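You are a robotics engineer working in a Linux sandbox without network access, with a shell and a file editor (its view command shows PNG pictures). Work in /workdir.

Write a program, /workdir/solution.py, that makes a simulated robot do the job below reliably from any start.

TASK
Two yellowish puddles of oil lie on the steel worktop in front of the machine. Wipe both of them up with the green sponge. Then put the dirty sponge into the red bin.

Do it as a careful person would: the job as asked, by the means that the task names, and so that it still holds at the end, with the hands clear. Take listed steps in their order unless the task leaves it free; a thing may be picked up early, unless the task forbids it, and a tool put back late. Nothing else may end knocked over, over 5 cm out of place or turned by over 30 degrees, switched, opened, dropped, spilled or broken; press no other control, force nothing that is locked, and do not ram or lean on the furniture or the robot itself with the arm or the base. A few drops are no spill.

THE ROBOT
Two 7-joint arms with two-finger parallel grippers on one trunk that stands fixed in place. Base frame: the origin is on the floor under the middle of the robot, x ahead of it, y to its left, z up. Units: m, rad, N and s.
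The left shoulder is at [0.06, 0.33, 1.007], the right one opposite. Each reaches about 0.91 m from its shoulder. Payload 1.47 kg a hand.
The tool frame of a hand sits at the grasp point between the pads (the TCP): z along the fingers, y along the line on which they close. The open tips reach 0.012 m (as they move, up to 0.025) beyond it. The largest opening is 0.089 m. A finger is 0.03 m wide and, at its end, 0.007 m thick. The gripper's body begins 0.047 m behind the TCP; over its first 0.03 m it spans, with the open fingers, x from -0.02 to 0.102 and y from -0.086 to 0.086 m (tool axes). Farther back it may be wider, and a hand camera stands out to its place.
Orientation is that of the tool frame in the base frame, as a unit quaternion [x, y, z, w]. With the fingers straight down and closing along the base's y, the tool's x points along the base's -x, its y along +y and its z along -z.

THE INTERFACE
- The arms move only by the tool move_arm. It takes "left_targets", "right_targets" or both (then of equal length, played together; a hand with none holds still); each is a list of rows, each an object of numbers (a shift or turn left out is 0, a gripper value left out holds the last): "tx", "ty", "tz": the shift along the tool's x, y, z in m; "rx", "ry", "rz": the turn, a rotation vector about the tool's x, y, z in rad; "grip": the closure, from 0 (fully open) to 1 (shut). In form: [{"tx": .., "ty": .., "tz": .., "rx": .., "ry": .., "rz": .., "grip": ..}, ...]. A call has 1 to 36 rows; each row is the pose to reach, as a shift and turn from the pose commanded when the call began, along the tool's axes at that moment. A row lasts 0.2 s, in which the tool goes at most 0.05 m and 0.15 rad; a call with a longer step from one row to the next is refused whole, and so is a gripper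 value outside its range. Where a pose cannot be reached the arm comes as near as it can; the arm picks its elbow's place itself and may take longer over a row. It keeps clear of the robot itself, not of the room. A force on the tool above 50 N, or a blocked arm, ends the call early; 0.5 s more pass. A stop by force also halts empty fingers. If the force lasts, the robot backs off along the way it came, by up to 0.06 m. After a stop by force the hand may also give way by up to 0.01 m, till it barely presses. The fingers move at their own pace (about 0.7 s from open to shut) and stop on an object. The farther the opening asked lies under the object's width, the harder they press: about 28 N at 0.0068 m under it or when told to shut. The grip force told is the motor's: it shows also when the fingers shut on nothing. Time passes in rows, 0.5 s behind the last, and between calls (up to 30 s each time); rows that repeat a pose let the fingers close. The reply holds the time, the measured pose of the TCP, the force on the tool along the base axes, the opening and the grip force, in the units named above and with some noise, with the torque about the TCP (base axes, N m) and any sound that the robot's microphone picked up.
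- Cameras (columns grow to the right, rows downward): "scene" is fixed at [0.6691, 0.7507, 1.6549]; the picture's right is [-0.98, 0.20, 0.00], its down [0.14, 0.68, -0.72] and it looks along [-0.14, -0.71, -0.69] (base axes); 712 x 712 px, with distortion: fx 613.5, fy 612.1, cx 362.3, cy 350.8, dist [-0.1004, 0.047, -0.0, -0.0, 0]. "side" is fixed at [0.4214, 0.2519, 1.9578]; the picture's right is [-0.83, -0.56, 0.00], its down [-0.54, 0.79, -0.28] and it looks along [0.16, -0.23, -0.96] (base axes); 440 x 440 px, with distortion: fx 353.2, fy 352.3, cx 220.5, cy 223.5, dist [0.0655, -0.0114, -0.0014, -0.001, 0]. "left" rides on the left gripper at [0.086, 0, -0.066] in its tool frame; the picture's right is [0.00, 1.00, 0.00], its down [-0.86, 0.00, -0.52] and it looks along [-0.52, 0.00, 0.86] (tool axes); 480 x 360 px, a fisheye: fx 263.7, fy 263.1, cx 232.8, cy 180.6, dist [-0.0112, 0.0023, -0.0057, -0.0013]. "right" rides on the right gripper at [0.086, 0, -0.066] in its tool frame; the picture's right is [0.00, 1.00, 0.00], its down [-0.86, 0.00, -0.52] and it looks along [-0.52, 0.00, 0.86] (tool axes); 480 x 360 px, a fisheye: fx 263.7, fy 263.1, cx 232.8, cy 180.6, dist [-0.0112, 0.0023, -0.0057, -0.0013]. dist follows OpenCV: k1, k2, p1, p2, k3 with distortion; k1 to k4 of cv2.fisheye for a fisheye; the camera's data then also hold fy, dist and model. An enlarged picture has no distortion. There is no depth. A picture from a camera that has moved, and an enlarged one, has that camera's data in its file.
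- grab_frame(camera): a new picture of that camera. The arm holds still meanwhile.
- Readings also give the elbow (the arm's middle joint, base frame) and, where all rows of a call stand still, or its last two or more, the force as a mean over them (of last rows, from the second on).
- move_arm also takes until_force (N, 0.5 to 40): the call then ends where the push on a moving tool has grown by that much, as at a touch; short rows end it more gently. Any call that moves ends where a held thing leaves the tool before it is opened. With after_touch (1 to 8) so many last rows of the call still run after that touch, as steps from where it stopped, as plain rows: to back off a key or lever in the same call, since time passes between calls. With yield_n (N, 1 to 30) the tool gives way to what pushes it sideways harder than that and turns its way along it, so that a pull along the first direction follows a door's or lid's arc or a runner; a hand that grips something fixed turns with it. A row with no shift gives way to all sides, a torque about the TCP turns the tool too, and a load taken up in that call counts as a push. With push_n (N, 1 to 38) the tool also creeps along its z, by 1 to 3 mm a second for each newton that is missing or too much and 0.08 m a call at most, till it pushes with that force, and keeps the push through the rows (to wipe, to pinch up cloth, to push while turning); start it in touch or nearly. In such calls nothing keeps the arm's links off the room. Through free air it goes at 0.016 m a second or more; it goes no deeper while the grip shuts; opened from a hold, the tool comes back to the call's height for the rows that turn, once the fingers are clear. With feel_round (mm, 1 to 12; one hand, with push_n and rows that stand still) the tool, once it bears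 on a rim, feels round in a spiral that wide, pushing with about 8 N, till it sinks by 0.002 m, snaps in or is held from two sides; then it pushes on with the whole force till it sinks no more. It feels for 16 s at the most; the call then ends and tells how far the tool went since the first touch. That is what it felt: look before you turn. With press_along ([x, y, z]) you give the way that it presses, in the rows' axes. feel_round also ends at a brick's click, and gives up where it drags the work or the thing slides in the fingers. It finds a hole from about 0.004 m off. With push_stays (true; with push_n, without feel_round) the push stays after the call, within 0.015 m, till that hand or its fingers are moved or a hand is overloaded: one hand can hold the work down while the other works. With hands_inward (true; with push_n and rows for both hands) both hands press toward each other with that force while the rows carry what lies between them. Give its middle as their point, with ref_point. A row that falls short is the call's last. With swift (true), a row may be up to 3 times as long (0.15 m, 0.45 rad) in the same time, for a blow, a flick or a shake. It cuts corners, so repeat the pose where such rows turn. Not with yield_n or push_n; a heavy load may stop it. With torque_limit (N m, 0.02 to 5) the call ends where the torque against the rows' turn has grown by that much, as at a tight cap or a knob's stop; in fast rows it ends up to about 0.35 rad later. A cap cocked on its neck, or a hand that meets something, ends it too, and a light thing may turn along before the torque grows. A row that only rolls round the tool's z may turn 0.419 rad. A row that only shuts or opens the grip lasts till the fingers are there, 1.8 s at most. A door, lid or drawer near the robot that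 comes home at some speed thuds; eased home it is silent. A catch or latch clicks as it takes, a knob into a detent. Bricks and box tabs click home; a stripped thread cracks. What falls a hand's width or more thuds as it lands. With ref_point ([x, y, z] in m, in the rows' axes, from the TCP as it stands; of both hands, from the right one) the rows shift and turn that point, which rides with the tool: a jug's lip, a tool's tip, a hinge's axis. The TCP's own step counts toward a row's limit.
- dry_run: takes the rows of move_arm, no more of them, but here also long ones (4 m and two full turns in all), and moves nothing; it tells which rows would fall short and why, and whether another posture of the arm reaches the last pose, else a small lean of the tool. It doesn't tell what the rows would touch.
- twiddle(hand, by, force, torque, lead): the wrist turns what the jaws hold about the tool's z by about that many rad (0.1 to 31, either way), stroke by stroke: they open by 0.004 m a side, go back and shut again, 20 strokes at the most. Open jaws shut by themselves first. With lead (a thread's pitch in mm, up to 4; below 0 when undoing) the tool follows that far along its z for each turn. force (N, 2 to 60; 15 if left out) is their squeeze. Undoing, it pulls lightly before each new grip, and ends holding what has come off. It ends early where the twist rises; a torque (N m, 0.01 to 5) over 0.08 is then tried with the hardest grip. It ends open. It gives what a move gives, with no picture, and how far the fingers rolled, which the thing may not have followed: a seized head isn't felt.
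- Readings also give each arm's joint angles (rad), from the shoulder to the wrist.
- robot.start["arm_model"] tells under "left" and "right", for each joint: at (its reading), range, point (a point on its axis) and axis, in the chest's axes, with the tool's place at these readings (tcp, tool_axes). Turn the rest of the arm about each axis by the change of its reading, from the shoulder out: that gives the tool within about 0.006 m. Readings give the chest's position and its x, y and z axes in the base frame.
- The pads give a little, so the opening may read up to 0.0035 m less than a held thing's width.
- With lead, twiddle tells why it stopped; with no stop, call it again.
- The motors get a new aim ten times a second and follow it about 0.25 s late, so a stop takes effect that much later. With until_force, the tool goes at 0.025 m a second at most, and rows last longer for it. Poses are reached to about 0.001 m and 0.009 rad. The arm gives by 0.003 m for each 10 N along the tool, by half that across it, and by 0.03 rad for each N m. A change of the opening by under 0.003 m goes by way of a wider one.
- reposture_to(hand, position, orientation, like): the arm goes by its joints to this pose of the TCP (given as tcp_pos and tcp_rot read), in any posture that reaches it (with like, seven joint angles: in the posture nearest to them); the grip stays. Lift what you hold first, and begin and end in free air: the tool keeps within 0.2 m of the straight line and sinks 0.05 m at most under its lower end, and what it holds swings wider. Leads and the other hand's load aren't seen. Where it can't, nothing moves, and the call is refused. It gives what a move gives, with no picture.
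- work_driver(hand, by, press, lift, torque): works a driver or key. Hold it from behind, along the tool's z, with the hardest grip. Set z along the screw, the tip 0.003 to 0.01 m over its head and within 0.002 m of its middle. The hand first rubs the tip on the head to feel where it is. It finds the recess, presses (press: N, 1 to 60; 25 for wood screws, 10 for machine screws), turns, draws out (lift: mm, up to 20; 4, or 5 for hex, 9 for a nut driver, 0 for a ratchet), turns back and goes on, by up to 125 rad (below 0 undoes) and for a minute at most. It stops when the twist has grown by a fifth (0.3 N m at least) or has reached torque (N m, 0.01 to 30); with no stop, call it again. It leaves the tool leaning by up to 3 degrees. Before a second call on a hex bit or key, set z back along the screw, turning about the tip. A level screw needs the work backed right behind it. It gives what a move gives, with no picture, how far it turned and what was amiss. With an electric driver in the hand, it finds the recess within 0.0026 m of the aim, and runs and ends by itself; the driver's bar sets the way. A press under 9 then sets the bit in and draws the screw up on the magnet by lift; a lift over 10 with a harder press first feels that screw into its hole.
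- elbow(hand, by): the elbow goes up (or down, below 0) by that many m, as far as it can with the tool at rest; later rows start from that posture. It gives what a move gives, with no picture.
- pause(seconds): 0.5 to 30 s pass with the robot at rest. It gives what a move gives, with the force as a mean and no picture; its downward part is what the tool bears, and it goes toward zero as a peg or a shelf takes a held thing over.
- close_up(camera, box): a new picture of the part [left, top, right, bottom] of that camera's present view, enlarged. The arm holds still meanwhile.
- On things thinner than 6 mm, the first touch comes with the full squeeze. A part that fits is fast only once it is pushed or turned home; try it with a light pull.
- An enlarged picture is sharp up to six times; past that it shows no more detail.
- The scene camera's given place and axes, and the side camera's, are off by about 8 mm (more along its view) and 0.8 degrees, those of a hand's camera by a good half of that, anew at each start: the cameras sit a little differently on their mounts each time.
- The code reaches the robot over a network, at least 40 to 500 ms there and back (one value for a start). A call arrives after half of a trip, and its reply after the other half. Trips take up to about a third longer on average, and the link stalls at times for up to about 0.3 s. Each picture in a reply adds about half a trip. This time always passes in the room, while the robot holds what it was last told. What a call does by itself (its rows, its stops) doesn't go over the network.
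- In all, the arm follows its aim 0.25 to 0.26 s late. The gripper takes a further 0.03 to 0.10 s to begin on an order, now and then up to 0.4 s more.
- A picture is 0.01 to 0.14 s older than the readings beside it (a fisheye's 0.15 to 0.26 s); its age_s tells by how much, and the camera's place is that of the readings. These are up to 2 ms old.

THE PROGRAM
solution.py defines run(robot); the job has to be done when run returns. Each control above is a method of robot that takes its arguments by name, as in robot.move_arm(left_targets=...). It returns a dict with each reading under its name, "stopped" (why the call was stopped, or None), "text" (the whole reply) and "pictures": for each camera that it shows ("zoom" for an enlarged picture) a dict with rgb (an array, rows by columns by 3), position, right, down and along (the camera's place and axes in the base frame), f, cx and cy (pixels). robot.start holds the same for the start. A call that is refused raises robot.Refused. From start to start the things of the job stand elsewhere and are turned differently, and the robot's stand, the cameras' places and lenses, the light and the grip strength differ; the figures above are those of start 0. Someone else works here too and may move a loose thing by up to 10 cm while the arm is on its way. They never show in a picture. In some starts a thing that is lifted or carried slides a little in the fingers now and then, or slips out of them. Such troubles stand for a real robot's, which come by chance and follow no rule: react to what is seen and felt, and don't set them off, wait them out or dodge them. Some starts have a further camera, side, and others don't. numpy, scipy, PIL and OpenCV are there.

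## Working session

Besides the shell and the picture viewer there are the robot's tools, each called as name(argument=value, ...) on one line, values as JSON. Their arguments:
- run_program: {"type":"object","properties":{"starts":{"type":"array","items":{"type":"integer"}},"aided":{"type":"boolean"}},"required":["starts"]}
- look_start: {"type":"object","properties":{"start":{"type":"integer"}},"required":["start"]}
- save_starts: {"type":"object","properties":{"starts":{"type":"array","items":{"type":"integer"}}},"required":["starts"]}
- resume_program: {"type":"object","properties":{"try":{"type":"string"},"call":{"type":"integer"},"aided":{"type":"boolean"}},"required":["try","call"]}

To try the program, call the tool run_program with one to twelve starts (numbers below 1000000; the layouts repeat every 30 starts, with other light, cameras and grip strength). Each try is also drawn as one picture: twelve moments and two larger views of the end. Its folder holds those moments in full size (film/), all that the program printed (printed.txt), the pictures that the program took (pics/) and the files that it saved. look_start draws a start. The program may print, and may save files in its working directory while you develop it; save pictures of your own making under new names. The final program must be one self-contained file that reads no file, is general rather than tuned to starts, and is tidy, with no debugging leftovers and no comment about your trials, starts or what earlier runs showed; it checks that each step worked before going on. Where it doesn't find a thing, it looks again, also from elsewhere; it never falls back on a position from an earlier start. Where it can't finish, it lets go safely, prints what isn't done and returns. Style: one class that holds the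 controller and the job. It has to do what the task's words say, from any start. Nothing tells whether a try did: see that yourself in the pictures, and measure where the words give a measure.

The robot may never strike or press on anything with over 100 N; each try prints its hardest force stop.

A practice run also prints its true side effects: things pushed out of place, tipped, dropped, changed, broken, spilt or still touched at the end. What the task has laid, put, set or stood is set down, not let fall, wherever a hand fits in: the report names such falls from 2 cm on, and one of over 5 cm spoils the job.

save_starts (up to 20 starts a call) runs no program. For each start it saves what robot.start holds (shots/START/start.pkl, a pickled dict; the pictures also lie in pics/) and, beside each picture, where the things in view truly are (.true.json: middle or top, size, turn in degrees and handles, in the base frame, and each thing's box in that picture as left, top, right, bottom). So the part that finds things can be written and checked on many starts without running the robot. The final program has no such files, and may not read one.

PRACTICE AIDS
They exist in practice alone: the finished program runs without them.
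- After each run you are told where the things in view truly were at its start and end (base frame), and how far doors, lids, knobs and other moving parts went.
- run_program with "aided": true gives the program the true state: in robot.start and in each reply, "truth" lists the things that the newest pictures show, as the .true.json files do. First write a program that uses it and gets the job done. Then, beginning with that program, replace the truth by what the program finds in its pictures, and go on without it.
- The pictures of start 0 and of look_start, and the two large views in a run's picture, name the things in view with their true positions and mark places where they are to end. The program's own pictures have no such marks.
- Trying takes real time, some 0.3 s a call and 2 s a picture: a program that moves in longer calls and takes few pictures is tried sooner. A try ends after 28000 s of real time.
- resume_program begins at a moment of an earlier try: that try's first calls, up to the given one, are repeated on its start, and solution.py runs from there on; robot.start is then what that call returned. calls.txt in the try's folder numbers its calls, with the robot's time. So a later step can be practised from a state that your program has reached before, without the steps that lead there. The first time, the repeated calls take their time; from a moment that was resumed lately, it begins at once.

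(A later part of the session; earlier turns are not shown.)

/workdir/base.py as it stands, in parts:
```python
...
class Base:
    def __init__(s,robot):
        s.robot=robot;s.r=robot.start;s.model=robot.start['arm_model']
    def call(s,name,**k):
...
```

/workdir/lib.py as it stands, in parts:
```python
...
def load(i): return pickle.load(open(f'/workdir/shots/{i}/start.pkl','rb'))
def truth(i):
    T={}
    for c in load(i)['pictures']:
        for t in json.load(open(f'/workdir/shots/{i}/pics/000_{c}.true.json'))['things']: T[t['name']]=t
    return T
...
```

View /workdir/start0/pics/000_scene.png

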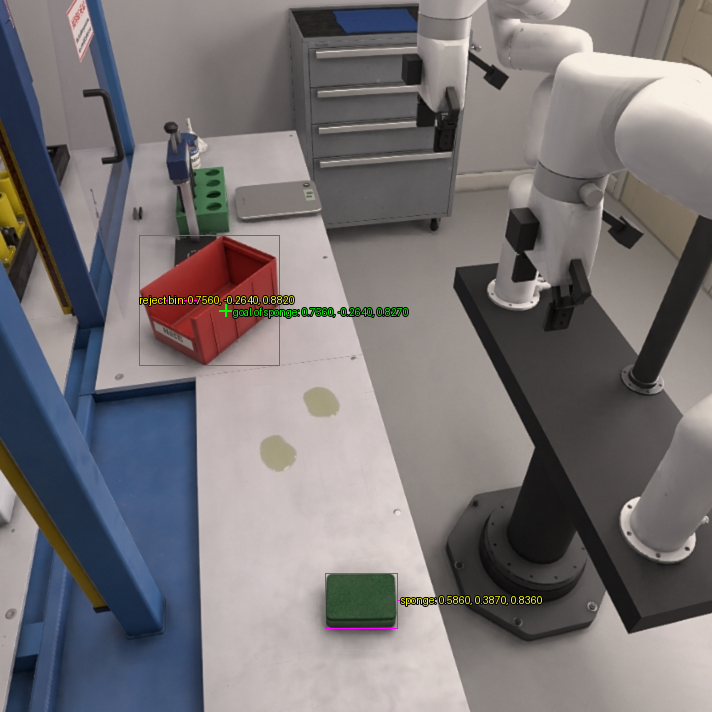

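```bash
cd /workdir; ls runs; ls runs/*/pics | head -80; cat runs/*/printed.txt | cut -c1-260 | tail -50; cat handview.py; cat mont.py
```

```text
002_start0
003_start0
left_tcp_pos: [0.6855, 0.1146, 0.8787]
left_tcp_rot: [0.972, -0.163, 0.169, 0.027]
left_ft_force: [-1.2, -0.8, 1.8]
left_torque: [0.01, -0.02, -0.02]
left_width: 0.0044
left_grasp_force: 16.6
left_joint angles: [0.731, 0.565, -0.463, 1.709, 0.407, 0.602, -0.257]
left_elbow: [0.2195, 0.2158, 1.2295]
right_tcp_pos: [0.36, -0.1527, 1.2501]
right_tcp_rot: [0.0, 1.0, 0.0, 0.001]
right_ft_force: [0.3, -0.4, 0.5]
right_torque: [0.0, -0.03, -0.01]
right_width: 0.0889
right_grasp_force: 0.2
right_joint angles: [1.133, -0.283, -0.436, 1.457, -0.129, 1.939, -2.475]
right_elbow: [0.0668, -0.3731, 1.3014]
left joints allow a turn about the tool's z of: [3.665, -3.665]
chest position: [0.0001, 0.0, 1.007]
chest axes: [[1.0, 0.0, 0.0001], [0.0, 1.0, 0.0], [-0.0001, 0.0, 1.0]]
stopped in row 4 (left hand): the force on the tool changed by as much as was asked; the commanded pose now lies on the row's line, as far along as the tool got
go left [ 0.685  0.115  0.878 -0.332  0.326 -0.11 ] want [ 0.686  0.115  0.877 -0.332  0.326 -0.11 ] F [0.1, -1.2, 2.4] T [0.05, -0.01, 0.0] w 0.0044 17.2 stop None pics [] t 34.3
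go left [ 0.685  0.115  0.876 -0.33   0.328 -0.112] want [ 0.685  0.115  0.876 -0.332  0.326 -0.11 ] F [-0.9, -1.0, 4.6] T [0.04, -0.03, -0.02] w 0.0044 17.9 stop None pics [] t 35.8
go left [ 0.685  0.115  0.875 -0.33   0.328 -0.112] want [ 0.685  0.115  0.874 -0.33   0.328 -0.112] F [-1.1, -0.4, 4.1] T [0.03, -0.01, -0.02] w 0.0044 16.6 stop None pics [] t 37.4
go left [ 0.685  0.115  0.874 -0.331  0.33  -0.112] want [ 0.685  0.115  0.873 -0.33   0.328 -0.112] F [-1.6, -0.7, 6.3] T [0.01, -0.07, 0.0] w 0.0044 16.8 stop None pics [] t 38.9
go left [ 0.685  0.115  0.873 -0.331  0.332 -0.114] want [ 0.685  0.115  0.872 -0.331  0.33  -0.112] F [-1.3, -0.9, 6.4] T [0.05, -0.02, -0.07] w 0.0044 16.6 stop None pics [] t 40.3
{'name': 'sponge', 'centre': [0.684, 0.123, 0.838], 'corners': [[0.726, 0.152, 0.823], [0.642, 0.155, 0.828], [0.647, 0.092, 0.845], [0.726, 0.089, 0.828]], 'top_z': 0.866}
go left [ 0.684  0.115  0.966 -0.33   0.33  -0.11 ] want [ 0.685  0.115  0.97  -0.33   0.33  -0.113] F [0.1, 0.0, 0.0] T [0.06, -0.02, -0.01] w 0.0044 16.5 stop None pics [] t 43.2
go left [ 0.585  0.387  0.898 -0.189  0.343 -0.069] want [ 0.586  0.387  0.9   -0.191  0.343 -0.066] F [0.3, 1.2, 1.3] T [0.0, 0.0, -0.01] w 0.0888 0.1 stop None pics [] t 8.0
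go left [ 0.586  0.387  0.852 -0.193  0.342 -0.061] want [ 0.586  0.387  0.851 -0.191  0.343 -0.066] F [-0.5, -0.4, 0.6] T [-0.01, -0.04, 0.01] w 0.0888 0.0 stop None pics [] t 9.7
grip 0.5 0.0468 7.5 [-0.5, 0.4, 3.1]
go left [ 0.586  0.387  0.899 -0.191  0.337 -0.067] want [ 0.586  0.387  0.9   -0.191  0.343 -0.066] F [0.3, 0.3, 0.1] T [-0.01, 0.04, 0.03] w 0.0463 5.8 stop None pics [] t 13.0
{'name': 'sponge', 'centre': [0.587, 0.387, 0.877], 'corners': [[0.635, 0.41, 0.864], [0.55, 0.426, 0.865], [0.538, 0.365, 0.865], [0.623, 0.348, 0.865]], 'top_z': 0.895}
go left [ 0.684  0.115  0.87  -0.333  0.331 -0.115] want [ 0.685  0.115  0.87  -0.33   0.33  -0.113] F [-0.3, 0.1, 0.6] T [-0.01, -0.01, -0.01] w 0.0463 6.5 stop None pics [] t 17.3
go left [ 0.684  0.114  0.856 -0.333  0.333 -0.117] want [ 0.685  0.115  0.84  -0.33   0.33  -0.113] F [-1.6, 0.7, 0.8] T [0.0, 0.01, -0.02] w 0.0463 6.6 stop stopped in row 5 (left hand): the force on the tool changed by as much as was asked; the commanded po
go left [ 0.684  0.115  0.855 -0.332  0.325 -0.114] want [ 0.684  0.114  0.854 -0.333  0.333 -0.117] F [1.0, 0.8, 2.7] T [0.0, -0.02, 0.04] w 0.0463 6.8 stop None pics [] t 21.3
go left [ 0.684  0.114  0.854 -0.33   0.325 -0.115] want [ 0.684  0.115  0.853 -0.332  0.325 -0.114] F [-1.2, -0.4, 3.1] T [0.02, 0.01, 0.01] w 0.0469 7.6 stop None pics [] t 22.8
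go left [ 0.685  0.114  0.853 -0.33   0.327 -0.116] want [ 0.684  0.114  0.852 -0.33   0.325 -0.115] F [0.2, 0.2, 4.7] T [-0.01, 0.01, -0.02] w 0.0469 7.2 stop None pics [] t 24.4
go left [ 0.685  0.114  0.852 -0.331  0.331 -0.116] want [ 0.685  0.114  0.851 -0.33   0.327 -0.116] F [-0.3, 0.6, 5.8] T [0.04, -0.01, 0.02] w 0.0469 8.2 stop None pics [] t 25.8
go left [ 0.685  0.114  0.851 -0.331  0.337 -0.117] want [ 0.685  0.114  0.85  -0.331  0.331 -0.116] F [-0.3, 0.3, 7.2] T [0.0, 0.04, 0.01] w 0.0469 8.5 stop None pics [] t 27.8
[-1.1, 0.4, 7.3] [0.03, 0.0, -0.03]
{'name': 'sponge', 'centre': [0.685, 0.114, 0.836], 'corners': [[0.737, 0.128, 0.823], [0.653, 0.157, 0.823], [0.634, 0.1, 0.823], [0.717, 0.071, 0.823]], 'top_z': 0.852}
go left [ 0.68   0.359  0.927 -0.332  0.319 -0.115] want [ 0.68   0.36   0.93  -0.33   0.33  -0.113] F [-0.2, -0.4, -0.3] T [-0.02, -0.03, -0.02] w 0.0461 6.4 stop None pics [] t 36.6
go left [ 0.685  0.186  0.879 -0.326  0.334 -0.11 ] want [ 0.685  0.185  0.88  -0.33   0.33  -0.113] F [0.4, -0.3, 0.5] T [-0.03, 0.0, -0.01] w 0.0461 5.8 stop None pics [] t 40.5
go left [ 0.686  0.186  0.853 -0.333  0.336 -0.111] want [ 0.685  0.185  0.851 -0.33   0.33  -0.113] F [-0.2, 0.2, 4.7] T [-0.07, 0.02, -0.01] w 0.0467 7.6 stop None pics [] t 42.0
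go left [ 0.685  0.068  0.852 -0.326  0.328 -0.113] want [ 0.685  0.065  0.851 -0.33   0.33  -0.113] F [0.0, 2.0, 5.0] T [0.06, -0.03, -0.02] w 0.0467 7.3 stop None pics [] t 46.1
go left [ 0.68   0.354  0.926 -0.332  0.324 -0.109] want [ 0.68   0.36   0.93  -0.33   0.33  -0.113] F [-0.3, -0.6, 0.5] T [-0.04, 0.0, -0.01] w 0.0459 6.2 stop None pics [] t 51.2
go left [ 0.685  0.185  0.878 -0.333  0.331 -0.115] want [ 0.685  0.185  0.88  -0.33   0.33  -0.113] F [-0.1, 0.3, 0.1] T [0.01, 0.02, 0.03] w 0.0459 5.7 stop None pics [] t 54.5
go left [ 0.685  0.187  0.855 -0.325  0.336 -0.112] want [ 0.685  0.185  0.851 -0.33   0.33  -0.113] F [0.6, -0.7, 2.4] T [0.0, -0.03, -0.01] w 0.0465 6.8 stop None pics [] t 56.0
go left [ 0.686  0.066  0.853 -0.329  0.332 -0.11 ] want [ 0.685  0.065  0.851 -0.33   0.33  -0.113] F [-0.5, 1.8, 2.9] T [0.04, -0.05, 0.0] w 0.0465 7.2 stop None pics [] t 60.1
go left [ 0.68   0.355  0.926 -0.332  0.318 -0.121] want [ 0.68   0.36   0.93  -0.33   0.33  -0.113] F [0.1, 0.7, 0.2] T [-0.05, 0.02, -0.03] w 0.0462 6.4 stop None pics [] t 65.0
from lib import *
from mont import mont
from scipy.spatial.transform import Rotation as Rot
def plane(p,pos,R,ax,res=0.0004):
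    a=np.arange(-0.13,0.13,res);zs=np.arange(-0.24,0.04,res)
    G=np.zeros((len(zs),len(a),3));G[...,ax]=a[None];G[...,2]=zs[:,None]
    uv=project(p,R.apply(G.reshape(-1,3)).reshape(G.shape)+pos).astype(np.float32)
    im=cv2.remap(np.ascontiguousarray(p['rgb'][:,:,::-1]),uv[...,0],uv[...,1],cv2.INTER_CUBIC)
    im=(255*(im/255.)**0.7).astype(np.uint8)
    for v in np.arange(-0.12,0.13,0.02):
        c=int((v+0.13)/res);cv2.line(im,(c,0),(c,999),(0,0,255) if abs(v)<1e-6 else (0,200,200),1);cv2.putText(im,'%d'%round(v*1000),(c-12,12),0,.4,(255,0,0))
    for v in np.arange(-0.22,0.04,0.02):
        c=int((v+0.24)/res);cv2.line(im,(0,c),(999,c),(0,0,255) if abs(v)<1e-6 else (0,200,200),1);cv2.putText(im,'%d'%round(v*1000),(0,c),0,.4,(255,0,0))
    return im
ims=[]
for i,h,ax in((17,'left',0),(15,'right',0),(6,'left',0),(2,'right',0),(12,'left',1),(11,'left',1)):
    s=load(i);ims.append(plane(s['pictures']['scene'],np.array(s[h+'_tcp_pos']),Rot.from_quat(s[h+'_tcp_rot']),ax))
mont(ims,'m1.png',3,650)
ims=[]
for i,c in ((6,'scene'),(1,'scene'),(16,'scene'),(18,'scene'),(15,'scene'),(14,'scene')):
    s=load(i);T=[t for t in json.load(open(f'shots/{i}/pics/000_{c}.true.json'))['things'] if 'bin' in t['name']][0]
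    l,t,r,b=T['box'];cx,cy=(l+r)//2,(t+b)//2;hh=max(r-l,b-t)//2+10
    ims.append(s['pictures'][c]['rgb'][max(0,cy-hh):cy+hh,cx-hh:cx+hh,::-1])
mont(ims,'m2.png',3,600)
import sys,cv2,numpy as np
def mont(files,out,cols,w):
    ims=[]
    for f in files:
        im=cv2.imread(f) if isinstance(f,str) else f
        if im is None: im=np.zeros((10,10,3),np.uint8)
        ims.append(cv2.resize(im,(w,int(w*im.shape[0]/im.shape[1])),interpolation=cv2.INTER_AREA if im.shape[1]>w else cv2.INTER_CUBIC))
    h=max(i.shape[0] for i in ims)
    rows=(len(ims)+cols-1)//cols
    M=np.zeros((rows*h,cols*w,3),np.uint8)
    for k,i in enumerate(ims):
        M[k//cols*h:k//cols*h+i.shape[0],k%cols*w:k%cols*w+w]=i
    cv2.imwrite(out,M)
if __name__=='__main__':
    mont(sys.argv[4:],sys.argv[1],int(sys.argv[2]),int(sys.argv[3]))ls: cannot access 'runs/*/pics': No such file or directory
```

```bash
cd /workdir; find runs pics -type f | head -60; python3 - <<'E'
from lib import *
for i in range(20):
    T=truth(i);s=load(i)
    sp=T['sponge'];c=np.array(sp['corners']);e=max([c[1,:2]-c[0,:2],c[2,:2]-c[1,:2]],key=np.linalg.norm)
    b=T['reject bin']
    print(i,list(s['pictures']),'sp',np.round(sp['centre'][:2],2),round((np.degrees(np.arctan2(e[1],e[0]))+90)%180-90),'bin',np.round(b['centre'][:2],2),round((b['yaw']+180)%180-90),'L',np.round(s['left_tcp_pos'],2),'R',np.round(s['right_tcp_pos'],2), np.round(s['pictures']['scene']['position'],2))
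E
```

```text
runs/002_start0/calls.txt
runs/002_start0/solution.py
runs/002_start0/printed.txt
runs/002_start0/film.png
runs/003_start0/calls.txt
runs/003_start0/solution.py
runs/003_start0/printed.txt
runs/003_start0/film.png
0 ['scene', 'right', 'left', 'side'] sp [0.59 0.39] -11 bin [ 0.76 -0.26] 45 L [0.33 0.21 1.19] R [ 0.36 -0.15  1.25] [0.67 0.75 1.65]
1 ['scene', 'right', 'left', 'side'] sp [0.81 0.35] 74 bin [ 0.83 -0.23] -90 L [0.36 0.15 1.23] R [ 0.38 -0.11  1.16] [ 0.8  -0.5   1.78]
2 ['scene', 'right', 'left', 'side'] sp [0.66 0.33] 14 bin [ 0.86 -0.27] 66 L [0.35 0.17 1.25] R [ 0.36 -0.17  1.24] [0.77 0.78 1.56]
3 ['scene', 'right', 'left', 'side'] sp [0.79 0.48] -82 bin [ 0.85 -0.22] -8 L [0.34 0.19 1.26] R [ 0.38 -0.08  1.19] [ 0.74 -0.82  2.  ]
4 ['scene', 'right', 'left', 'side'] sp [0.79 0.37] -41 bin [ 0.72 -0.32] 24 L [0.33 0.63 1.18] R [ 0.37 -0.13  1.22] [0.88 0.79 1.79]
5 ['scene', 'right', 'left', 'side'] sp [0.78 0.27] 6 bin [ 0.86 -0.31] -19 L [0.36 0.6  1.18] R [ 0.43 -0.24  1.17] [ 0.91 -0.66  1.76]
6 ['scene', 'right', 'left', 'side'] sp [0.61 0.34] 65 bin [ 0.61 -0.46] -74 L [0.38 0.11 1.17] R [ 0.34 -0.19  1.19] [ 0.78 -0.91  1.56]
7 ['scene', 'right', 'left', 'side'] sp [0.53 0.4 ] -84 bin [ 0.76 -0.19] -16 L [0.34 0.2  1.26] R [ 0.38 -0.1   1.23] [0.64 0.78 1.66]
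8 ['scene', 'right', 'left', 'side'] sp [0.66 0.3 ] -8 bin [ 0.82 -0.18] 10 L [0.36 0.16 1.16] R [ 0.36 -0.15  1.16] [ 0.72 -0.61  1.65]
9 ['scene', 'right', 'left', 'side'] sp [0.6  0.29] -89 bin [ 0.84 -0.27] -13 L [0.34 0.2  1.17] R [ 0.37 -0.14  1.25] [0.77 0.63 1.71]
10 ['scene', 'right', 'left', 'side'] sp [0.57 0.33] -24 bin [ 0.7  -0.25] 20 L [0.36 0.16 1.22] R [ 0.37 -0.12  1.16] [ 0.85 -0.6   1.67]
11 ['scene', 'right', 'left', 'side'] sp [0.72 0.44] 82 bin [ 0.73 -0.35] 39 L [0.33 0.63 1.16] R [ 0.38 -0.1   1.16] [0.89 0.87 1.7 ]
12 ['scene', 'right', 'left', 'side'] sp [0.73 0.32] -12 bin [ 0.61 -0.33] -73 L [0.35 0.6  1.17] R [ 0.35 -0.17  1.17] [0.93 0.62 1.84]
13 ['scene', 'right', 'left', 'side'] sp [0.58 0.36] -42 bin [ 0.71 -0.18] -29 L [0.32 0.22 1.2 ] R [ 0.38 -0.11  1.17] [0.7  0.82 2.03]
14 ['scene', 'right', 'left', 'side'] sp [0.71 0.34] 67 bin [ 0.65 -0.37] 45 L [0.37 0.14 1.25] R [ 0.36 -0.17  1.21] [0.65 0.69 1.65]
15 ['scene', 'right', 'left', 'side'] sp [0.59 0.32] 46 bin [ 0.61 -0.27] 75 L [0.33 0.21 1.18] R [ 0.38 -0.11  1.23] [0.66 0.68 1.59]
16 ['scene', 'right', 'left', 'side'] sp [0.72 0.43] 53 bin [ 0.56 -0.45] -84 L [0.33 0.62 1.2 ] R [ 0.36 -0.15  1.17] [ 0.88 -0.86  1.61]
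17 ['scene', 'right', 'left', 'side'] sp [0.56 0.31] 10 bin [ 0.56 -0.27] -72 L [0.32 0.22 1.17] R [ 0.36 -0.15  1.2 ] [ 0.59 -0.64  1.67]
18 ['scene', 'right', 'left', 'side'] sp [0.64 0.34] 21 bin [ 0.78 -0.18] -73 L [0.31 0.64 1.17] R [ 0.38 -0.11  1.19] [ 0.74 -0.49  1.81]
19 ['scene', 'right', 'left', 'side'] sp [0.59 0.31] -6 bin [ 0.61 -0.26] 46 L [0.37 0.14 1.24] R [ 0.37 -0.13  1.2 ] [ 0.92 -0.53  1.66]
```

```bash
cd /workdir; python3 mont.py m1.png 4 480 $(for i in 1 2 3 5 6 12 16 19; do echo shots/$i/pics/000_scene.png; done); python3 mont.py m2.png 4 480 $(for i in 1 2 6 19; do echo shots/$i/pics/000_left.png shots/$i/pics/000_right.png; done); ls shots/1/pics
```

```text
000_left.json
000_left.png
000_left.true.json
000_right.json
000_right.png
000_right.true.json
000_scene.json
000_scene.png
000_scene.true.json
000_side.json
000_side.png
000_side.true.json
```

View /workdir/m1.png

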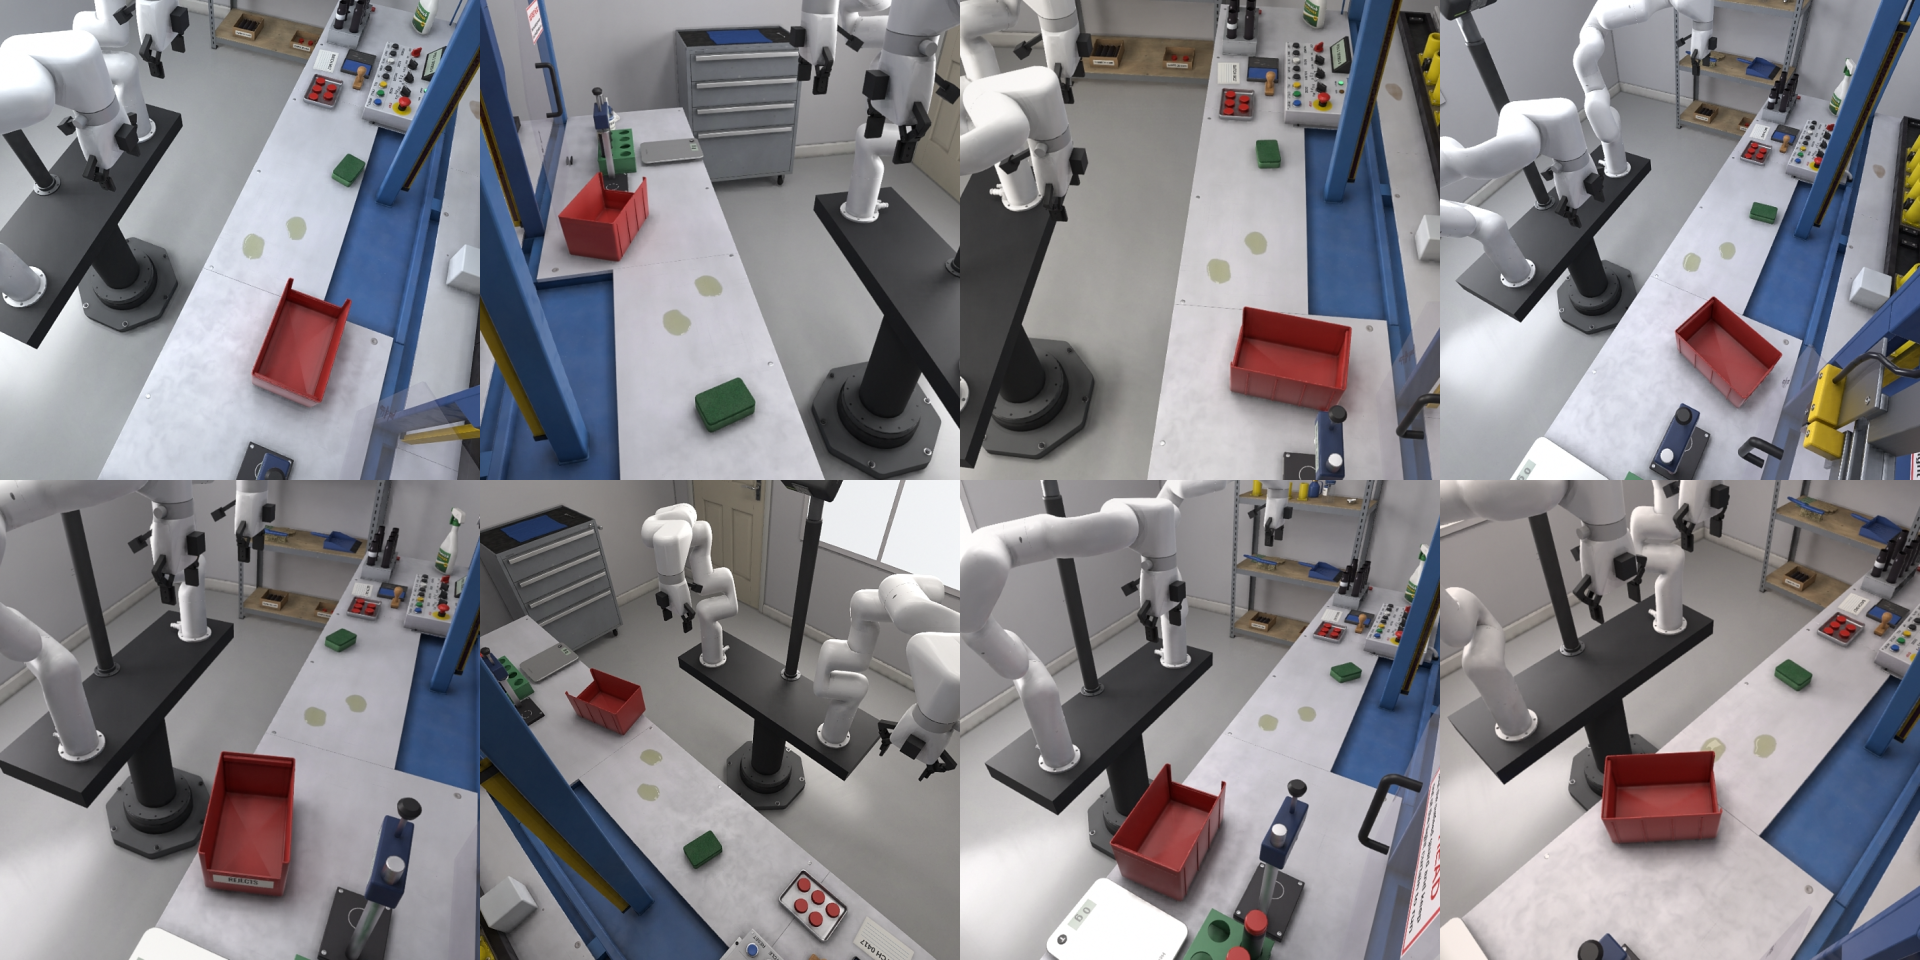

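View /workdir/m2.png

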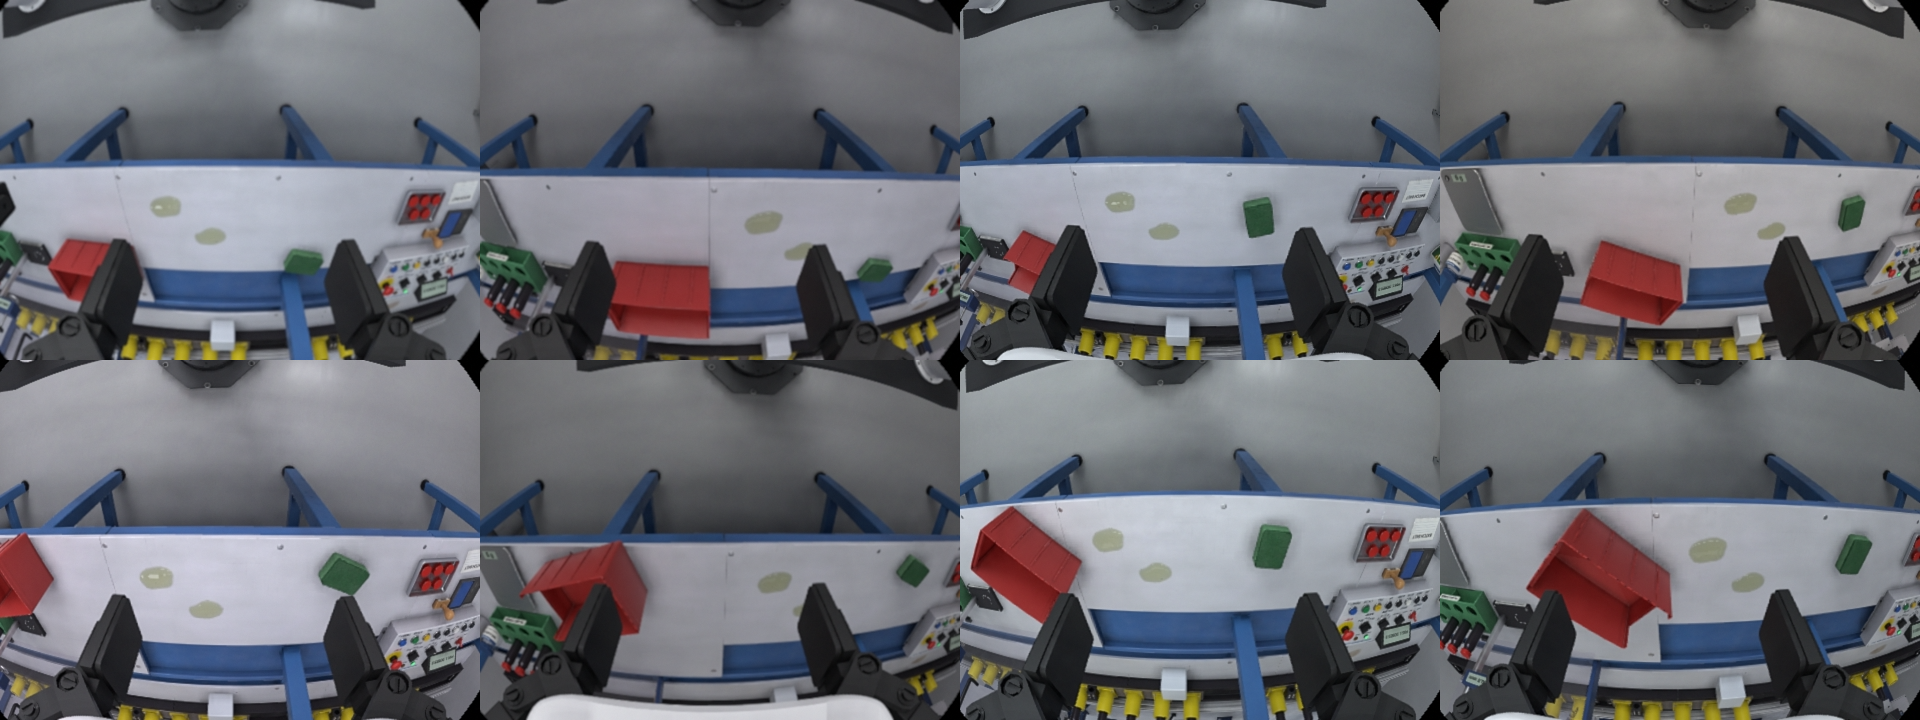

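```bash
cd /workdir; cp job.py job_old.py; cat > job.py <<'EOF'
"""Wipe the oil off the worktop with the sponge, then set the sponge down in the red bin.

The left arm wipes and lays the sponge down where both arms reach; the right arm takes it to the bin.
A tool pose is [x, y, z, yaw, lean_x, lean_y]: the TCP, the heading of the hand's camera side and
the angles by which the fingers lean from straight down. A thing's place is [x, y, yaw].
A grip is (tilt, offset): the fingers' lean along the sponge and their distance behind its middle.
"""
import cv2
import numpy as np
from scipy.optimize import least_squares
from scipy.spatial import ConvexHull
from scipy.spatial.transform import Rotation

BENCH_HEIGHT = 0.82                  # nominal; refined by touch at every pick
SPONGE = np.array([0.090, 0.060, 0.032])
BIN_RIM = np.array([0.234, 0.149])
BIN_FOOT = np.array([0.220, 0.137])
BIN_MOUTH = np.array([0.210, 0.140])
BIN_HEIGHT = 0.122
BIN_FLOOR = 0.004
PUDDLES = 2

OPEN, RELEASE, HOLD = 0.089, 0.070, 0.045    # finger openings; a harder squeeze pinches the foam out
TIP_GAP = 0.004                      # between the worktop and the fingertips as they hold the sponge
HELD_DEPTH = 0.018                   # of the sponge's middle under the TCP
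WIPE_GRIP = (np.radians(22), 0.0)
WIPE_FORCE = 5.0
WIPE_LOOPS = 3
CARRY = 0.035
HOVER = 0.09
VIEW_HEIGHT = 0.41
CAMERA = np.array([0.086, 0.0, -0.066])
MOUNT_SPREAD = np.array([0.004] * 3 + [0.007] * 3)
MAX_STRETCH = 0.638                  # shoulder to wrist, a little short of the straight arm
MAX_ROLL = np.radians(130)           # of the hand, from the arm's own direction
ROW_TIME = 0.2
MAP_CELL = 0.002
ATTEMPTS = 6


class SpongeJob:
    def __init__(self, robot):
        self.robot = robot
        self.state = robot.start
        self.first_pictures = [dict(p, camera=c) for c, p in robot.start["pictures"].items()]
        self.fixed_cameras = [c for c in robot.start["pictures"] if c not in ("left", "right")]
        arms = robot.start["arm_model"]
        chest = np.array(robot.start["chest position"])
        self.shoulder = {h: chest + arms[h]["point"][0] for h in ("left", "right")}
        self.roll_sign = {h: np.sign(arms[h]["axis"][6][2]) for h in ("left", "right")}
        self.hull = {opening: self.hand_points(opening) for opening in (OPEN, RELEASE, HOLD)}
        self.shape = {"sponge": self.box_points(SPONGE[:2], SPONGE[:2], SPONGE[2]),
                      "bin": self.box_points(BIN_FOOT, BIN_RIM, BIN_HEIGHT)}
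        self.mount = {c: np.zeros(6) for c in robot.start["pictures"]}   # corrections of the given poses
        self.top = BENCH_HEIGHT
        self.bin = None
        self.bin_masks = {}          # fixed camera -> where it saw red when the bin was measured
        self.sponge = None           # where it was last seen or felt
        self.puddles = []            # their middles
        self.holder = None           # the hand that has the sponge
        self.grip = None
        self.todo = ["wipe up the oil", "put the sponge into the bin"]

    # ------------------------------------------------------------------ geometry

    @staticmethod
    def wrap(angle):
        return (angle + np.pi) % (2 * np.pi) - np.pi

    @staticmethod
    def heading(yaw):
        return np.array([np.cos(yaw), np.sin(yaw)])

    @staticmethod
    def apart(a, b):
        return np.hypot(a[0] - b[0], a[1] - b[1])

    @staticmethod
    def axes(poses):
        """Tool axes (as columns) of one pose or of many."""
        poses = np.asarray(poses, float)
        zero = np.zeros_like(poses[..., 3])
        lean = Rotation.from_rotvec(np.stack([poses[..., 5], -poses[..., 4], zero], -1))
        yaw = Rotation.from_rotvec(np.stack([zero, zero, poses[..., 3]], -1))
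        return (lean * yaw).as_matrix() * [1, -1, -1]

    def azimuth(self, hand, point):
        away = np.asarray(point)[:2] - self.shoulder[hand][:2]
        return np.arctan2(away[1], away[0])

    def make_pose(self, hand, position, axes, roll=0.0):
        """The pose with these axes; its yaw is counted from the arm's own direction plus roll."""
        along = axes[:, 2]
        sideways = np.hypot(along[0], along[1])
        lean = along[:2] * np.arctan2(sideways, -along[2]) / max(sideways, 1e-9)
        front = Rotation.from_rotvec([-lean[1], lean[0], 0]).apply(axes[:, 0])
        near = self.azimuth(hand, position) + roll
        return np.r_[position, near + self.wrap(np.arctan2(front[1], front[0]) - near), lean]

    def pose(self, hand):
        axes = Rotation.from_quat(self.state[f"{hand}_tcp_rot"]).as_matrix()
        roll = self.roll_sign[hand] * self.state[f"{hand}_joint angles"][6]
        return self.make_pose(hand, np.array(self.state[f"{hand}_tcp_pos"]), axes, roll)

    def backed(self, pose, distance):
        """The pose drawn back along its fingers."""
        return np.r_[pose[:3] - distance * self.axes(pose)[:, 2], pose[3:]]

    @staticmethod
    def raised(pose, height):
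        return np.r_[pose[:2], pose[2] + height, pose[3:]]

    def carried(self, poses, points):
        """Tool-frame points in the base frame, for one pose or for many."""
        poses = np.asarray(poses)
        return points @ np.swapaxes(self.axes(poses), -1, -2) + poses[..., None, :3]

    def wrist(self, hand, poses):
        """The wrist's place when it is turned toward the shoulder."""
        poses = np.asarray(poses)
        along = self.axes(poses)[..., 2]
        flange = poses[..., :3] - 0.247 * along
        inward = self.shoulder[hand] - flange
        inward = inward - (inward * along).sum(-1, keepdims=True) * along
        return flange + 0.076 * inward / np.linalg.norm(inward, axis=-1, keepdims=True)

    def overreach(self, hand, poses):
        stretch = np.linalg.norm(self.wrist(hand, poses) - self.shoulder[hand], axis=-1)
        return np.maximum(stretch - MAX_STRETCH, 0)

    @staticmethod
    def hand_points(opening):
        """Points along the outer edges of the fingers, knuckles, body, side box and camera."""
        shut = (OPEN - opening) / (OPEN - HOLD)
        finger = np.array([(0.015, 0.052, 0.012), (0.016, 0.059, -0.012), (0.016, 0.068, -0.045)])
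        knuckle = np.array([(0.008, 0.074, -0.048), (0.008, 0.087, -0.072), (0.008, 0.086, -0.086)])
        four_times = [finger + shut * np.array([0, -0.022, 0.011]),
                      knuckle + shut * np.array([0, -0.012, 0.019]),
                      np.array([(0.020, 0.050, -0.047), (0.028, 0.048, -0.120), (0.028, 0.028, -0.200)])]
        twice = [np.array([(-0.025, 0.017, -0.085), (-0.060, 0.017, -0.085), (-0.060, 0.017, -0.125),
                           (-0.040, 0.017, -0.200)]),
                 np.array([(0.040, 0.017, -0.118), (0.070, 0.017, -0.080), (0.100, 0.017, -0.062),
                           (0.113, 0.017, -0.084)])]
        edges = twice + four_times + [edge * [-1, 1, 1] for edge in four_times]
        points = np.vstack([np.linspace(a, b, int(np.linalg.norm(b - a) / 0.011) + 2)
                            for edge in edges for a, b in zip(edge, edge[1:])])
        points = np.unique(points.round(5), axis=0)
        return np.vstack([points, points * [1, -1, 1]])

    @staticmethod
    def box_points(foot, rim, height, radius=0.008):
        """The upper and lower outline of a box with rounded corners."""
        arc = radius * np.array([(np.cos(a), np.sin(a)) for a in np.radians([0, 30, 60, 90])])
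        return np.array([(*((size / 2 - radius + point) * sign), z)
                         for size, z in ((foot, 0), (rim, height))
                         for sign in ((1, 1), (1, -1), (-1, 1), (-1, -1)) for point in arc])

    def standing(self, points, place):
        """Points of a thing that stands on the worktop at this place."""
        cos, sin = self.heading(place[2])
        return points @ np.array([[cos, sin, 0], [-sin, cos, 0], [0, 0, 1]]) + [place[0], place[1], self.top]

    @staticmethod
    def held_sponge(tilt, offset):
        """The sponge's corners and mid-edge points in the tool frame, for one grip or for many."""
        tilt, offset = np.asarray(tilt)[..., None], np.asarray(offset)[..., None]
        grid = np.array([(a, b, c) for a in (-1, 0, 1) for b in (-1, 1) for c in (-1, 1)]) * SPONGE / 2
        ahead, down = grid[:, 0] + offset, grid[:, 2] + HELD_DEPTH
        x, z = ahead * np.cos(tilt) - down * np.sin(tilt), ahead * np.sin(tilt) + down * np.cos(tilt)
        return np.stack([x, np.broadcast_to(grid[:, 1], x.shape), z], -1)

    def tool_points(self, hand):
        if hand == self.holder:
            return np.vstack([self.hull[HOLD], self.held_sponge(*self.grip)])
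        return self.hull[OPEN]

    def in_bin_frame(self, points):
        """Distances from the bin's middle along its length and width, and the height over its rim."""
        cos, sin = self.heading(self.bin[2])
        x, y = points[..., 0] - self.bin[0], points[..., 1] - self.bin[1]
        return np.abs(cos * x + sin * y), np.abs(cos * y - sin * x), points[..., 2] - self.top - BIN_HEIGHT

    def gap_outside_bin(self, points):
        length, width, height = self.in_bin_frame(points)
        over = np.stack([length - BIN_RIM[0] / 2, width - BIN_RIM[1] / 2, height], -1)
        return np.linalg.norm(np.maximum(over, 0), axis=-1) + np.minimum(over.max(-1), 0)

    def gap_inside_bin(self, points):
        length, width, height = self.in_bin_frame(points)
        side = np.minimum(BIN_MOUTH[0] / 2 - length, BIN_MOUTH[1] / 2 - width)
        gap = np.where((side > 0) & (height > 0), np.hypot(side, height), np.maximum(side, height))
        return np.minimum(gap, points[..., 2] - self.top)

    def strain(self, hand, poses, points, clearance):
        """By how much these poses are out of reach, and how much they lack of a clearance from the bin."""
        gap = min(self.gap_outside_bin(self.carried(poses, points)).min(),
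                  self.gap_outside_bin(self.wrist(hand, poses)).min() - 0.07)
        return self.overreach(hand, poses).max() + max(clearance - gap, 0)

    # ------------------------------------------------------------------ motion

    def rows(self, hand, poses):
        here = self.pose(hand)
        back = self.axes(here).T
        shifts = (poses[:, :3] - here[:3]) @ back.T
        turns = Rotation.from_matrix(back @ self.axes(poses)).as_rotvec()
        names = ("tx", "ty", "tz", "rx", "ry", "rz")
        return [dict(zip(names, map(float, row))) for row in np.hstack([shifts, turns])]

    @staticmethod
    def interpolate(waypoints, speed):
        poses = []
        for a, b in zip(waypoints, waypoints[1:]):
            steps = max(np.linalg.norm((b - a)[:3]) / (speed * ROW_TIME), np.linalg.norm((b - a)[3:]) / 0.125)
            poses.extend(np.linspace(a, b, int(steps) + 2)[1:])
        return np.array(poses)

    def move(self, hand, *waypoints, speed=0.2, **options):
        """Go through the waypoints; False if the move was stopped on the way."""
        poses = self.interpolate([self.pose(hand), *waypoints], speed)
        while len(poses):
            turned = np.abs(poses[:35, 3] - poses[0, 3]) > 2.8
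            count = turned.argmax() if turned.any() else len(turned)
            rows = self.rows(hand, poses[:count])
            self.state = self.robot.move_arm(**{f"{hand}_targets": rows + rows[-1:]}, **options)
            if self.state["stopped"]:
                return False
            poses = poses[count:]
        return True

    def travel(self, hand, goal):
        """Go to the goal by the lowest way that clears the bin; False if the hand doesn't get there."""
        here = self.pose(hand)
        ways = [[goal]]
        if self.bin is not None:
            for level in self.top + np.array([0.11, 0.18, 0.25]):
                up, over = (self.raised(pose, max(level - pose[2], 0)) for pose in (here, goal))
                ways += [[up, goal], [over, goal], [up, over, goal]]
            points = self.tool_points(hand)
            ways.sort(key=lambda way: round(self.strain(hand, self.interpolate([here, *way], 0.1), points, 0.02), 3))
        return self.move(hand, *ways[0]) and np.linalg.norm((self.pose(hand) - goal)[:3]) < 0.012

    def lower(self, hand, goal, force=3.0):
        """Go slowly toward the goal; True if something was touched on the way."""
        return not self.move(hand, goal, speed=0.025, until_force=force)

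    def set_fingers(self, hand, opening):
        self.state = self.robot.move_arm(**{f"{hand}_targets": [{"grip": 1 - opening / OPEN}]})

    def park(self, hand):
        """Bring the hand in front of its shoulder, clear of the worktop, with its camera outward."""
        goal = np.r_[self.shoulder[hand][:2] * [1, 1.2] + [0.31, 0], self.top + 0.33, 0, 0, 0]
        here = self.pose(hand)
        if abs(here[3]) > MAX_ROLL:
            self.move(hand, np.r_[goal[:3], 0.8 * here[3], 0, 0], goal)
        elif np.abs(here - goal).max() > 0.02:
            self.travel(hand, goal)

    # ------------------------------------------------------------------ seeing

    def picture(self, camera):
        return dict(self.robot.grab_frame(camera=camera)["pictures"][camera], camera=camera)

    def look(self, hand, target, roll=0.0):
        """A picture of the target from high over the worktop, taken past the fingers."""
        direction = self.azimuth(hand, target)
        outward = self.heading(direction)
        tipped = Rotation.from_euler("y", 22, degrees=True).as_matrix()
        for slant in np.radians(range(5, 55, 5)):
            axes = self.axes([0, 0, 0, direction + roll, *(slant * outward)]) @ tipped
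            camera = np.r_[target[:2] - VIEW_HEIGHT * np.tan(slant) * outward, self.top + VIEW_HEIGHT]
            pose = self.make_pose(hand, camera - axes @ CAMERA, axes)
            if not self.overreach(hand, pose):
                break
        self.travel(hand, pose)
        return self.picture(hand)

    def sweep(self, hand):
        """Spots along the worktop on this hand's side, to look at in search of something."""
        x, y = self.shoulder[hand][:2]
        return [np.array([x + 0.6, share * y]) for share in (0.9, 0.0, 1.4)]

    def in_camera(self, picture, points, mount=None):
        mount = self.mount[picture["camera"]] if mount is None else mount
        frame = np.array([picture["right"], picture["down"], picture["along"]])
        return ((points - picture["position"]) @ frame.T - mount[:3]) @ cv2.Rodrigues(mount[3:])[0]

    def pixels(self, picture, points):
        """Where points of the base frame show in the picture."""
        x, y, z = np.moveaxis(self.in_camera(picture, points), -1, 0)
        k = picture["dist"]
        radius = np.hypot(x, y) + 1e-9
        angle = np.minimum(np.arctan2(radius, z), 1.3)
        if picture["model"] == "fisheye":
            bent = angle * np.polyval([k[3], k[2], k[1], k[0], 1], angle ** 2)
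        else:
            flat = np.tan(angle)
            bent = flat * np.polyval([k[4], k[1], k[0], 1], np.minimum(flat, 1) ** 2)
        return np.stack([picture["cx"] + picture["f"] * bent * x / radius,
                         picture["cy"] + picture["fy"] * bent * y / radius], -1)

    @staticmethod
    def rays(picture, pixels):
        """Directions of the pixels in the camera's own axes."""
        lens = np.array([[picture["f"], 0, picture["cx"]], [0, picture["fy"], picture["cy"]], [0, 0, 1]])
        undistort = cv2.fisheye.undistortPoints if picture["model"] == "fisheye" else cv2.undistortPoints
        flat = undistort(pixels.reshape(-1, 1, 2).astype(float), lens, np.array(picture["dist"], float))[:, 0]
        rays = np.c_[flat, np.ones(len(flat))]
        return rays / np.linalg.norm(rays, axis=1, keepdims=True)

    @staticmethod
    def colour_mask(picture, thing):
        r, g, b = cv2.GaussianBlur(picture["rgb"].astype(np.float32), (0, 0), 0.7).transpose(2, 0, 1)
        if thing == "bin":
            mask = (r > 1.4 * g + 6) & (r > 1.3 * b + 6)
        else:
            mask = (g > 1.17 * r + 3) & (g > 1.12 * b + 3)
        return cv2.morphologyEx(mask.astype(np.uint8), cv2.MORPH_OPEN, np.ones((3, 3)))

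    def silhouette(self, picture, points):
        """The part of the picture that a convex body with these corners covers."""
        mask = np.zeros(picture["rgb"].shape[:2], np.uint8)
        corners = self.pixels(picture, points).round().astype(np.int32)
        return cv2.fillConvexPoly(mask, cv2.convexHull(corners), 1)

    def outlines(self, picture, thing):
        """The convex outlines of the blobs of the thing's colour, each on a plane that faces the camera."""
        mask = self.colour_mask(picture, thing)
        for contour in cv2.findContours(mask, cv2.RETR_EXTERNAL, cv2.CHAIN_APPROX_NONE)[0]:
            if cv2.contourArea(contour) < 120:
                continue
            pixels = contour[:, 0]
            rays = self.rays(picture, pixels)
            frame = Rotation.align_vectors([[0, 0, 1]], [rays.mean(0)])[0].as_matrix()
            facing = rays @ frame.T
            points = facing[:, :2] / facing[:, 2:]
            hull = ConvexHull(points)
            convex = (points @ hull.equations[:, :2].T + hull.equations[:, 2]).max(1) > -2 / picture["f"]
            whole = ((pixels > 1) & (pixels < np.array(mask.shape[::-1]) - 2)).all(1)
            if (convex & whole).sum() > 20:
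                points = points[convex & whole]
                yield dict(picture=picture, frame=frame, area=hull.volume,
                           points=points[np.linspace(0, len(points) - 1, 80).astype(int)])

    def compare(self, outline, thing, place, mount=None):
        """How far the outline's points lie outside the thing at this place, and the share of it they enclose."""
        seen = self.in_camera(outline["picture"], self.standing(self.shape[thing], place), mount) @ outline["frame"].T
        flat = seen[:, :2] / np.maximum(seen[:, 2:], 0.01)
        ring = flat[cv2.convexHull(flat.astype(np.float32), returnPoints=False)[:, 0]]
        normals = (np.roll(ring, -1, 0) - ring)[:, ::-1] * [1, -1]
        area = (ring * normals).sum() / 2
        normals /= np.linalg.norm(normals, axis=1, keepdims=True)
        outside = (outline["points"] @ normals.T - (ring * normals).sum(1)).max(1) + 1 / outline["picture"]["f"]
        return outside * seen[:, 2].mean(), outline["area"] / area

    def sightings(self, thing, picture):
        """The blobs that have the thing's size and shape, each with the place that fits it and a score."""
        size = np.ptp(self.shape[thing], axis=0)
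        frame = np.array([picture["right"], picture["down"], picture["along"]])
        for outline in self.outlines(picture, thing):
            sight = outline["frame"][2] @ frame
            distance = (self.top + size[2] / 2 - picture["position"][2]) / min(sight[2], -0.01)
            middle = (picture["position"] + distance * sight)[:2]
            near = min(self.apart(middle, shoulder) for shoulder in self.shoulder.values()) < 1.0
            if not (near and 0.3 < self.compare(outline, thing, [*middle, 0])[1] < 2.5):
                continue
            fits = [least_squares(lambda place: np.arcsinh(self.compare(outline, thing, place)[0] / 0.002),
                                  [*middle, yaw], x_scale=[0.01, 0.01, 0.2], ftol=1e-3, max_nfev=25)
                    for yaw in np.radians([0, 45, 90, 135])]
            place = min(fits, key=lambda fit: fit.cost).x
            outside, share = self.compare(outline, thing, place)
            score = min(share, 1 / share) - 6 * np.abs(outside).mean() / size[0]
            if score > 0.45:
                yield dict(outline, place=place, score=score)

    def spot(self, thing, pictures, near=None):
        """The sighting that the pictures agree on best, or None."""
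        found = [s for picture in pictures for s in self.sightings(thing, picture)
                 if near is None or self.apart(s["place"], near) < 0.2]
        return max(found, default=None, key=lambda a: a["score"] + sum(
            b["score"] for b in found if self.apart(a["place"], b["place"]) < 0.08))

    def locate(self, hand, thing, guess):
        """Sight the thing with the hand's camera; where it isn't seen, look again from elsewhere."""
        def targets():
            if guess is not None:
                yield guess
            from_afar = self.spot(thing, [self.picture(camera) for camera in self.fixed_cameras])
            if from_afar:
                yield from_afar["place"]
            yield from self.sweep(hand)

        for target in targets():
            seen = self.spot(thing, [self.look(hand, target)], target)
            if seen and self.apart(seen["place"], target) > 0.06:
                seen = self.spot(thing, [self.look(hand, seen["place"])], seen["place"])
            if seen:
                return seen
        raise RuntimeError(f"the {thing} is not to be seen")

    def survey(self, hand, thing, guess):
        """The thing's place from three sides; this also finds how the hand's camera sits on its mount."""
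        def misfits(unknowns):
            return [self.compare(view, thing, unknowns[:3], unknowns[3:])[0] for view in views]

        def residuals(unknowns):
            return np.r_[0.5 * np.arcsinh(np.hstack(misfits(unknowns)) / 0.001), unknowns[3:] / MOUNT_SPREAD]

        for _ in range(3):
            views = [self.locate(hand, thing, guess)]
            guess = views[0]["place"]
            for roll in np.radians([-70, 70]):
                seen = self.spot(thing, [self.look(hand, guess, roll)], guess)
                views += [seen] if seen else []
            fit = least_squares(residuals, np.r_[guess, self.mount[hand]], ftol=1e-4, max_nfev=40,
                                x_scale=np.r_[0.004, 0.004, 0.05, MOUNT_SPREAD]).x
            if len(views) > 1 and max(np.median(np.abs(misfit)) for misfit in misfits(fit)) < 0.0015:
                self.mount[hand] = fit[3:]
                return fit[:3]
        return self.locate(hand, thing, guess)["place"]

    def measure_bin(self, guess):
        for _ in range(3):
            self.park("right")
            before = [self.picture(camera) for camera in self.fixed_cameras]
            self.bin = guess = self.survey("right", "bin", guess)
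            for picture in before:
                red = self.colour_mask(picture, "bin")
                for contour in cv2.findContours(red, cv2.RETR_EXTERNAL, cv2.CHAIN_APPROX_SIMPLE)[0]:
                    cv2.fillConvexPoly(red, cv2.convexHull(contour), 1)
                self.bin_masks[picture["camera"]] = cv2.dilate(red, np.ones((5, 5)))
            if not self.bin_moved():
                break

    def bin_moved(self):
        """Whether a fixed camera sees red beside the place where the bin was measured."""
        for camera, known in self.bin_masks.items():
            picture = self.picture(camera)
            around = self.silhouette(picture, self.standing(self.shape["bin"] * [2, 2.6, 1], self.bin))
            if (self.colour_mask(picture, "bin") * around > known).sum() > 40:
                return True
        return False

    def oil_patches(self, picture, least_area):
        """Yellowish patches on bare steel, each as an array of points on the worktop."""
        grid = np.moveaxis(np.mgrid[0.35:1.05:MAP_CELL, -0.6:0.6:MAP_CELL], 0, -1)
        source = self.pixels(picture, np.dstack([grid, np.full(grid.shape[:2], self.top)])).astype(np.float32)
        plan = cv2.remap(cv2.GaussianBlur(picture["rgb"], (0, 0), 0.8), source, None, cv2.INTER_LINEAR)
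        ground = np.log(cv2.medianBlur(plan, 75).astype(np.float32) + 8)
        r, g, b = cv2.GaussianBlur(np.log(plan.astype(np.float32) + 8) - ground, (0, 0), 0.8).transpose(2, 0, 1)
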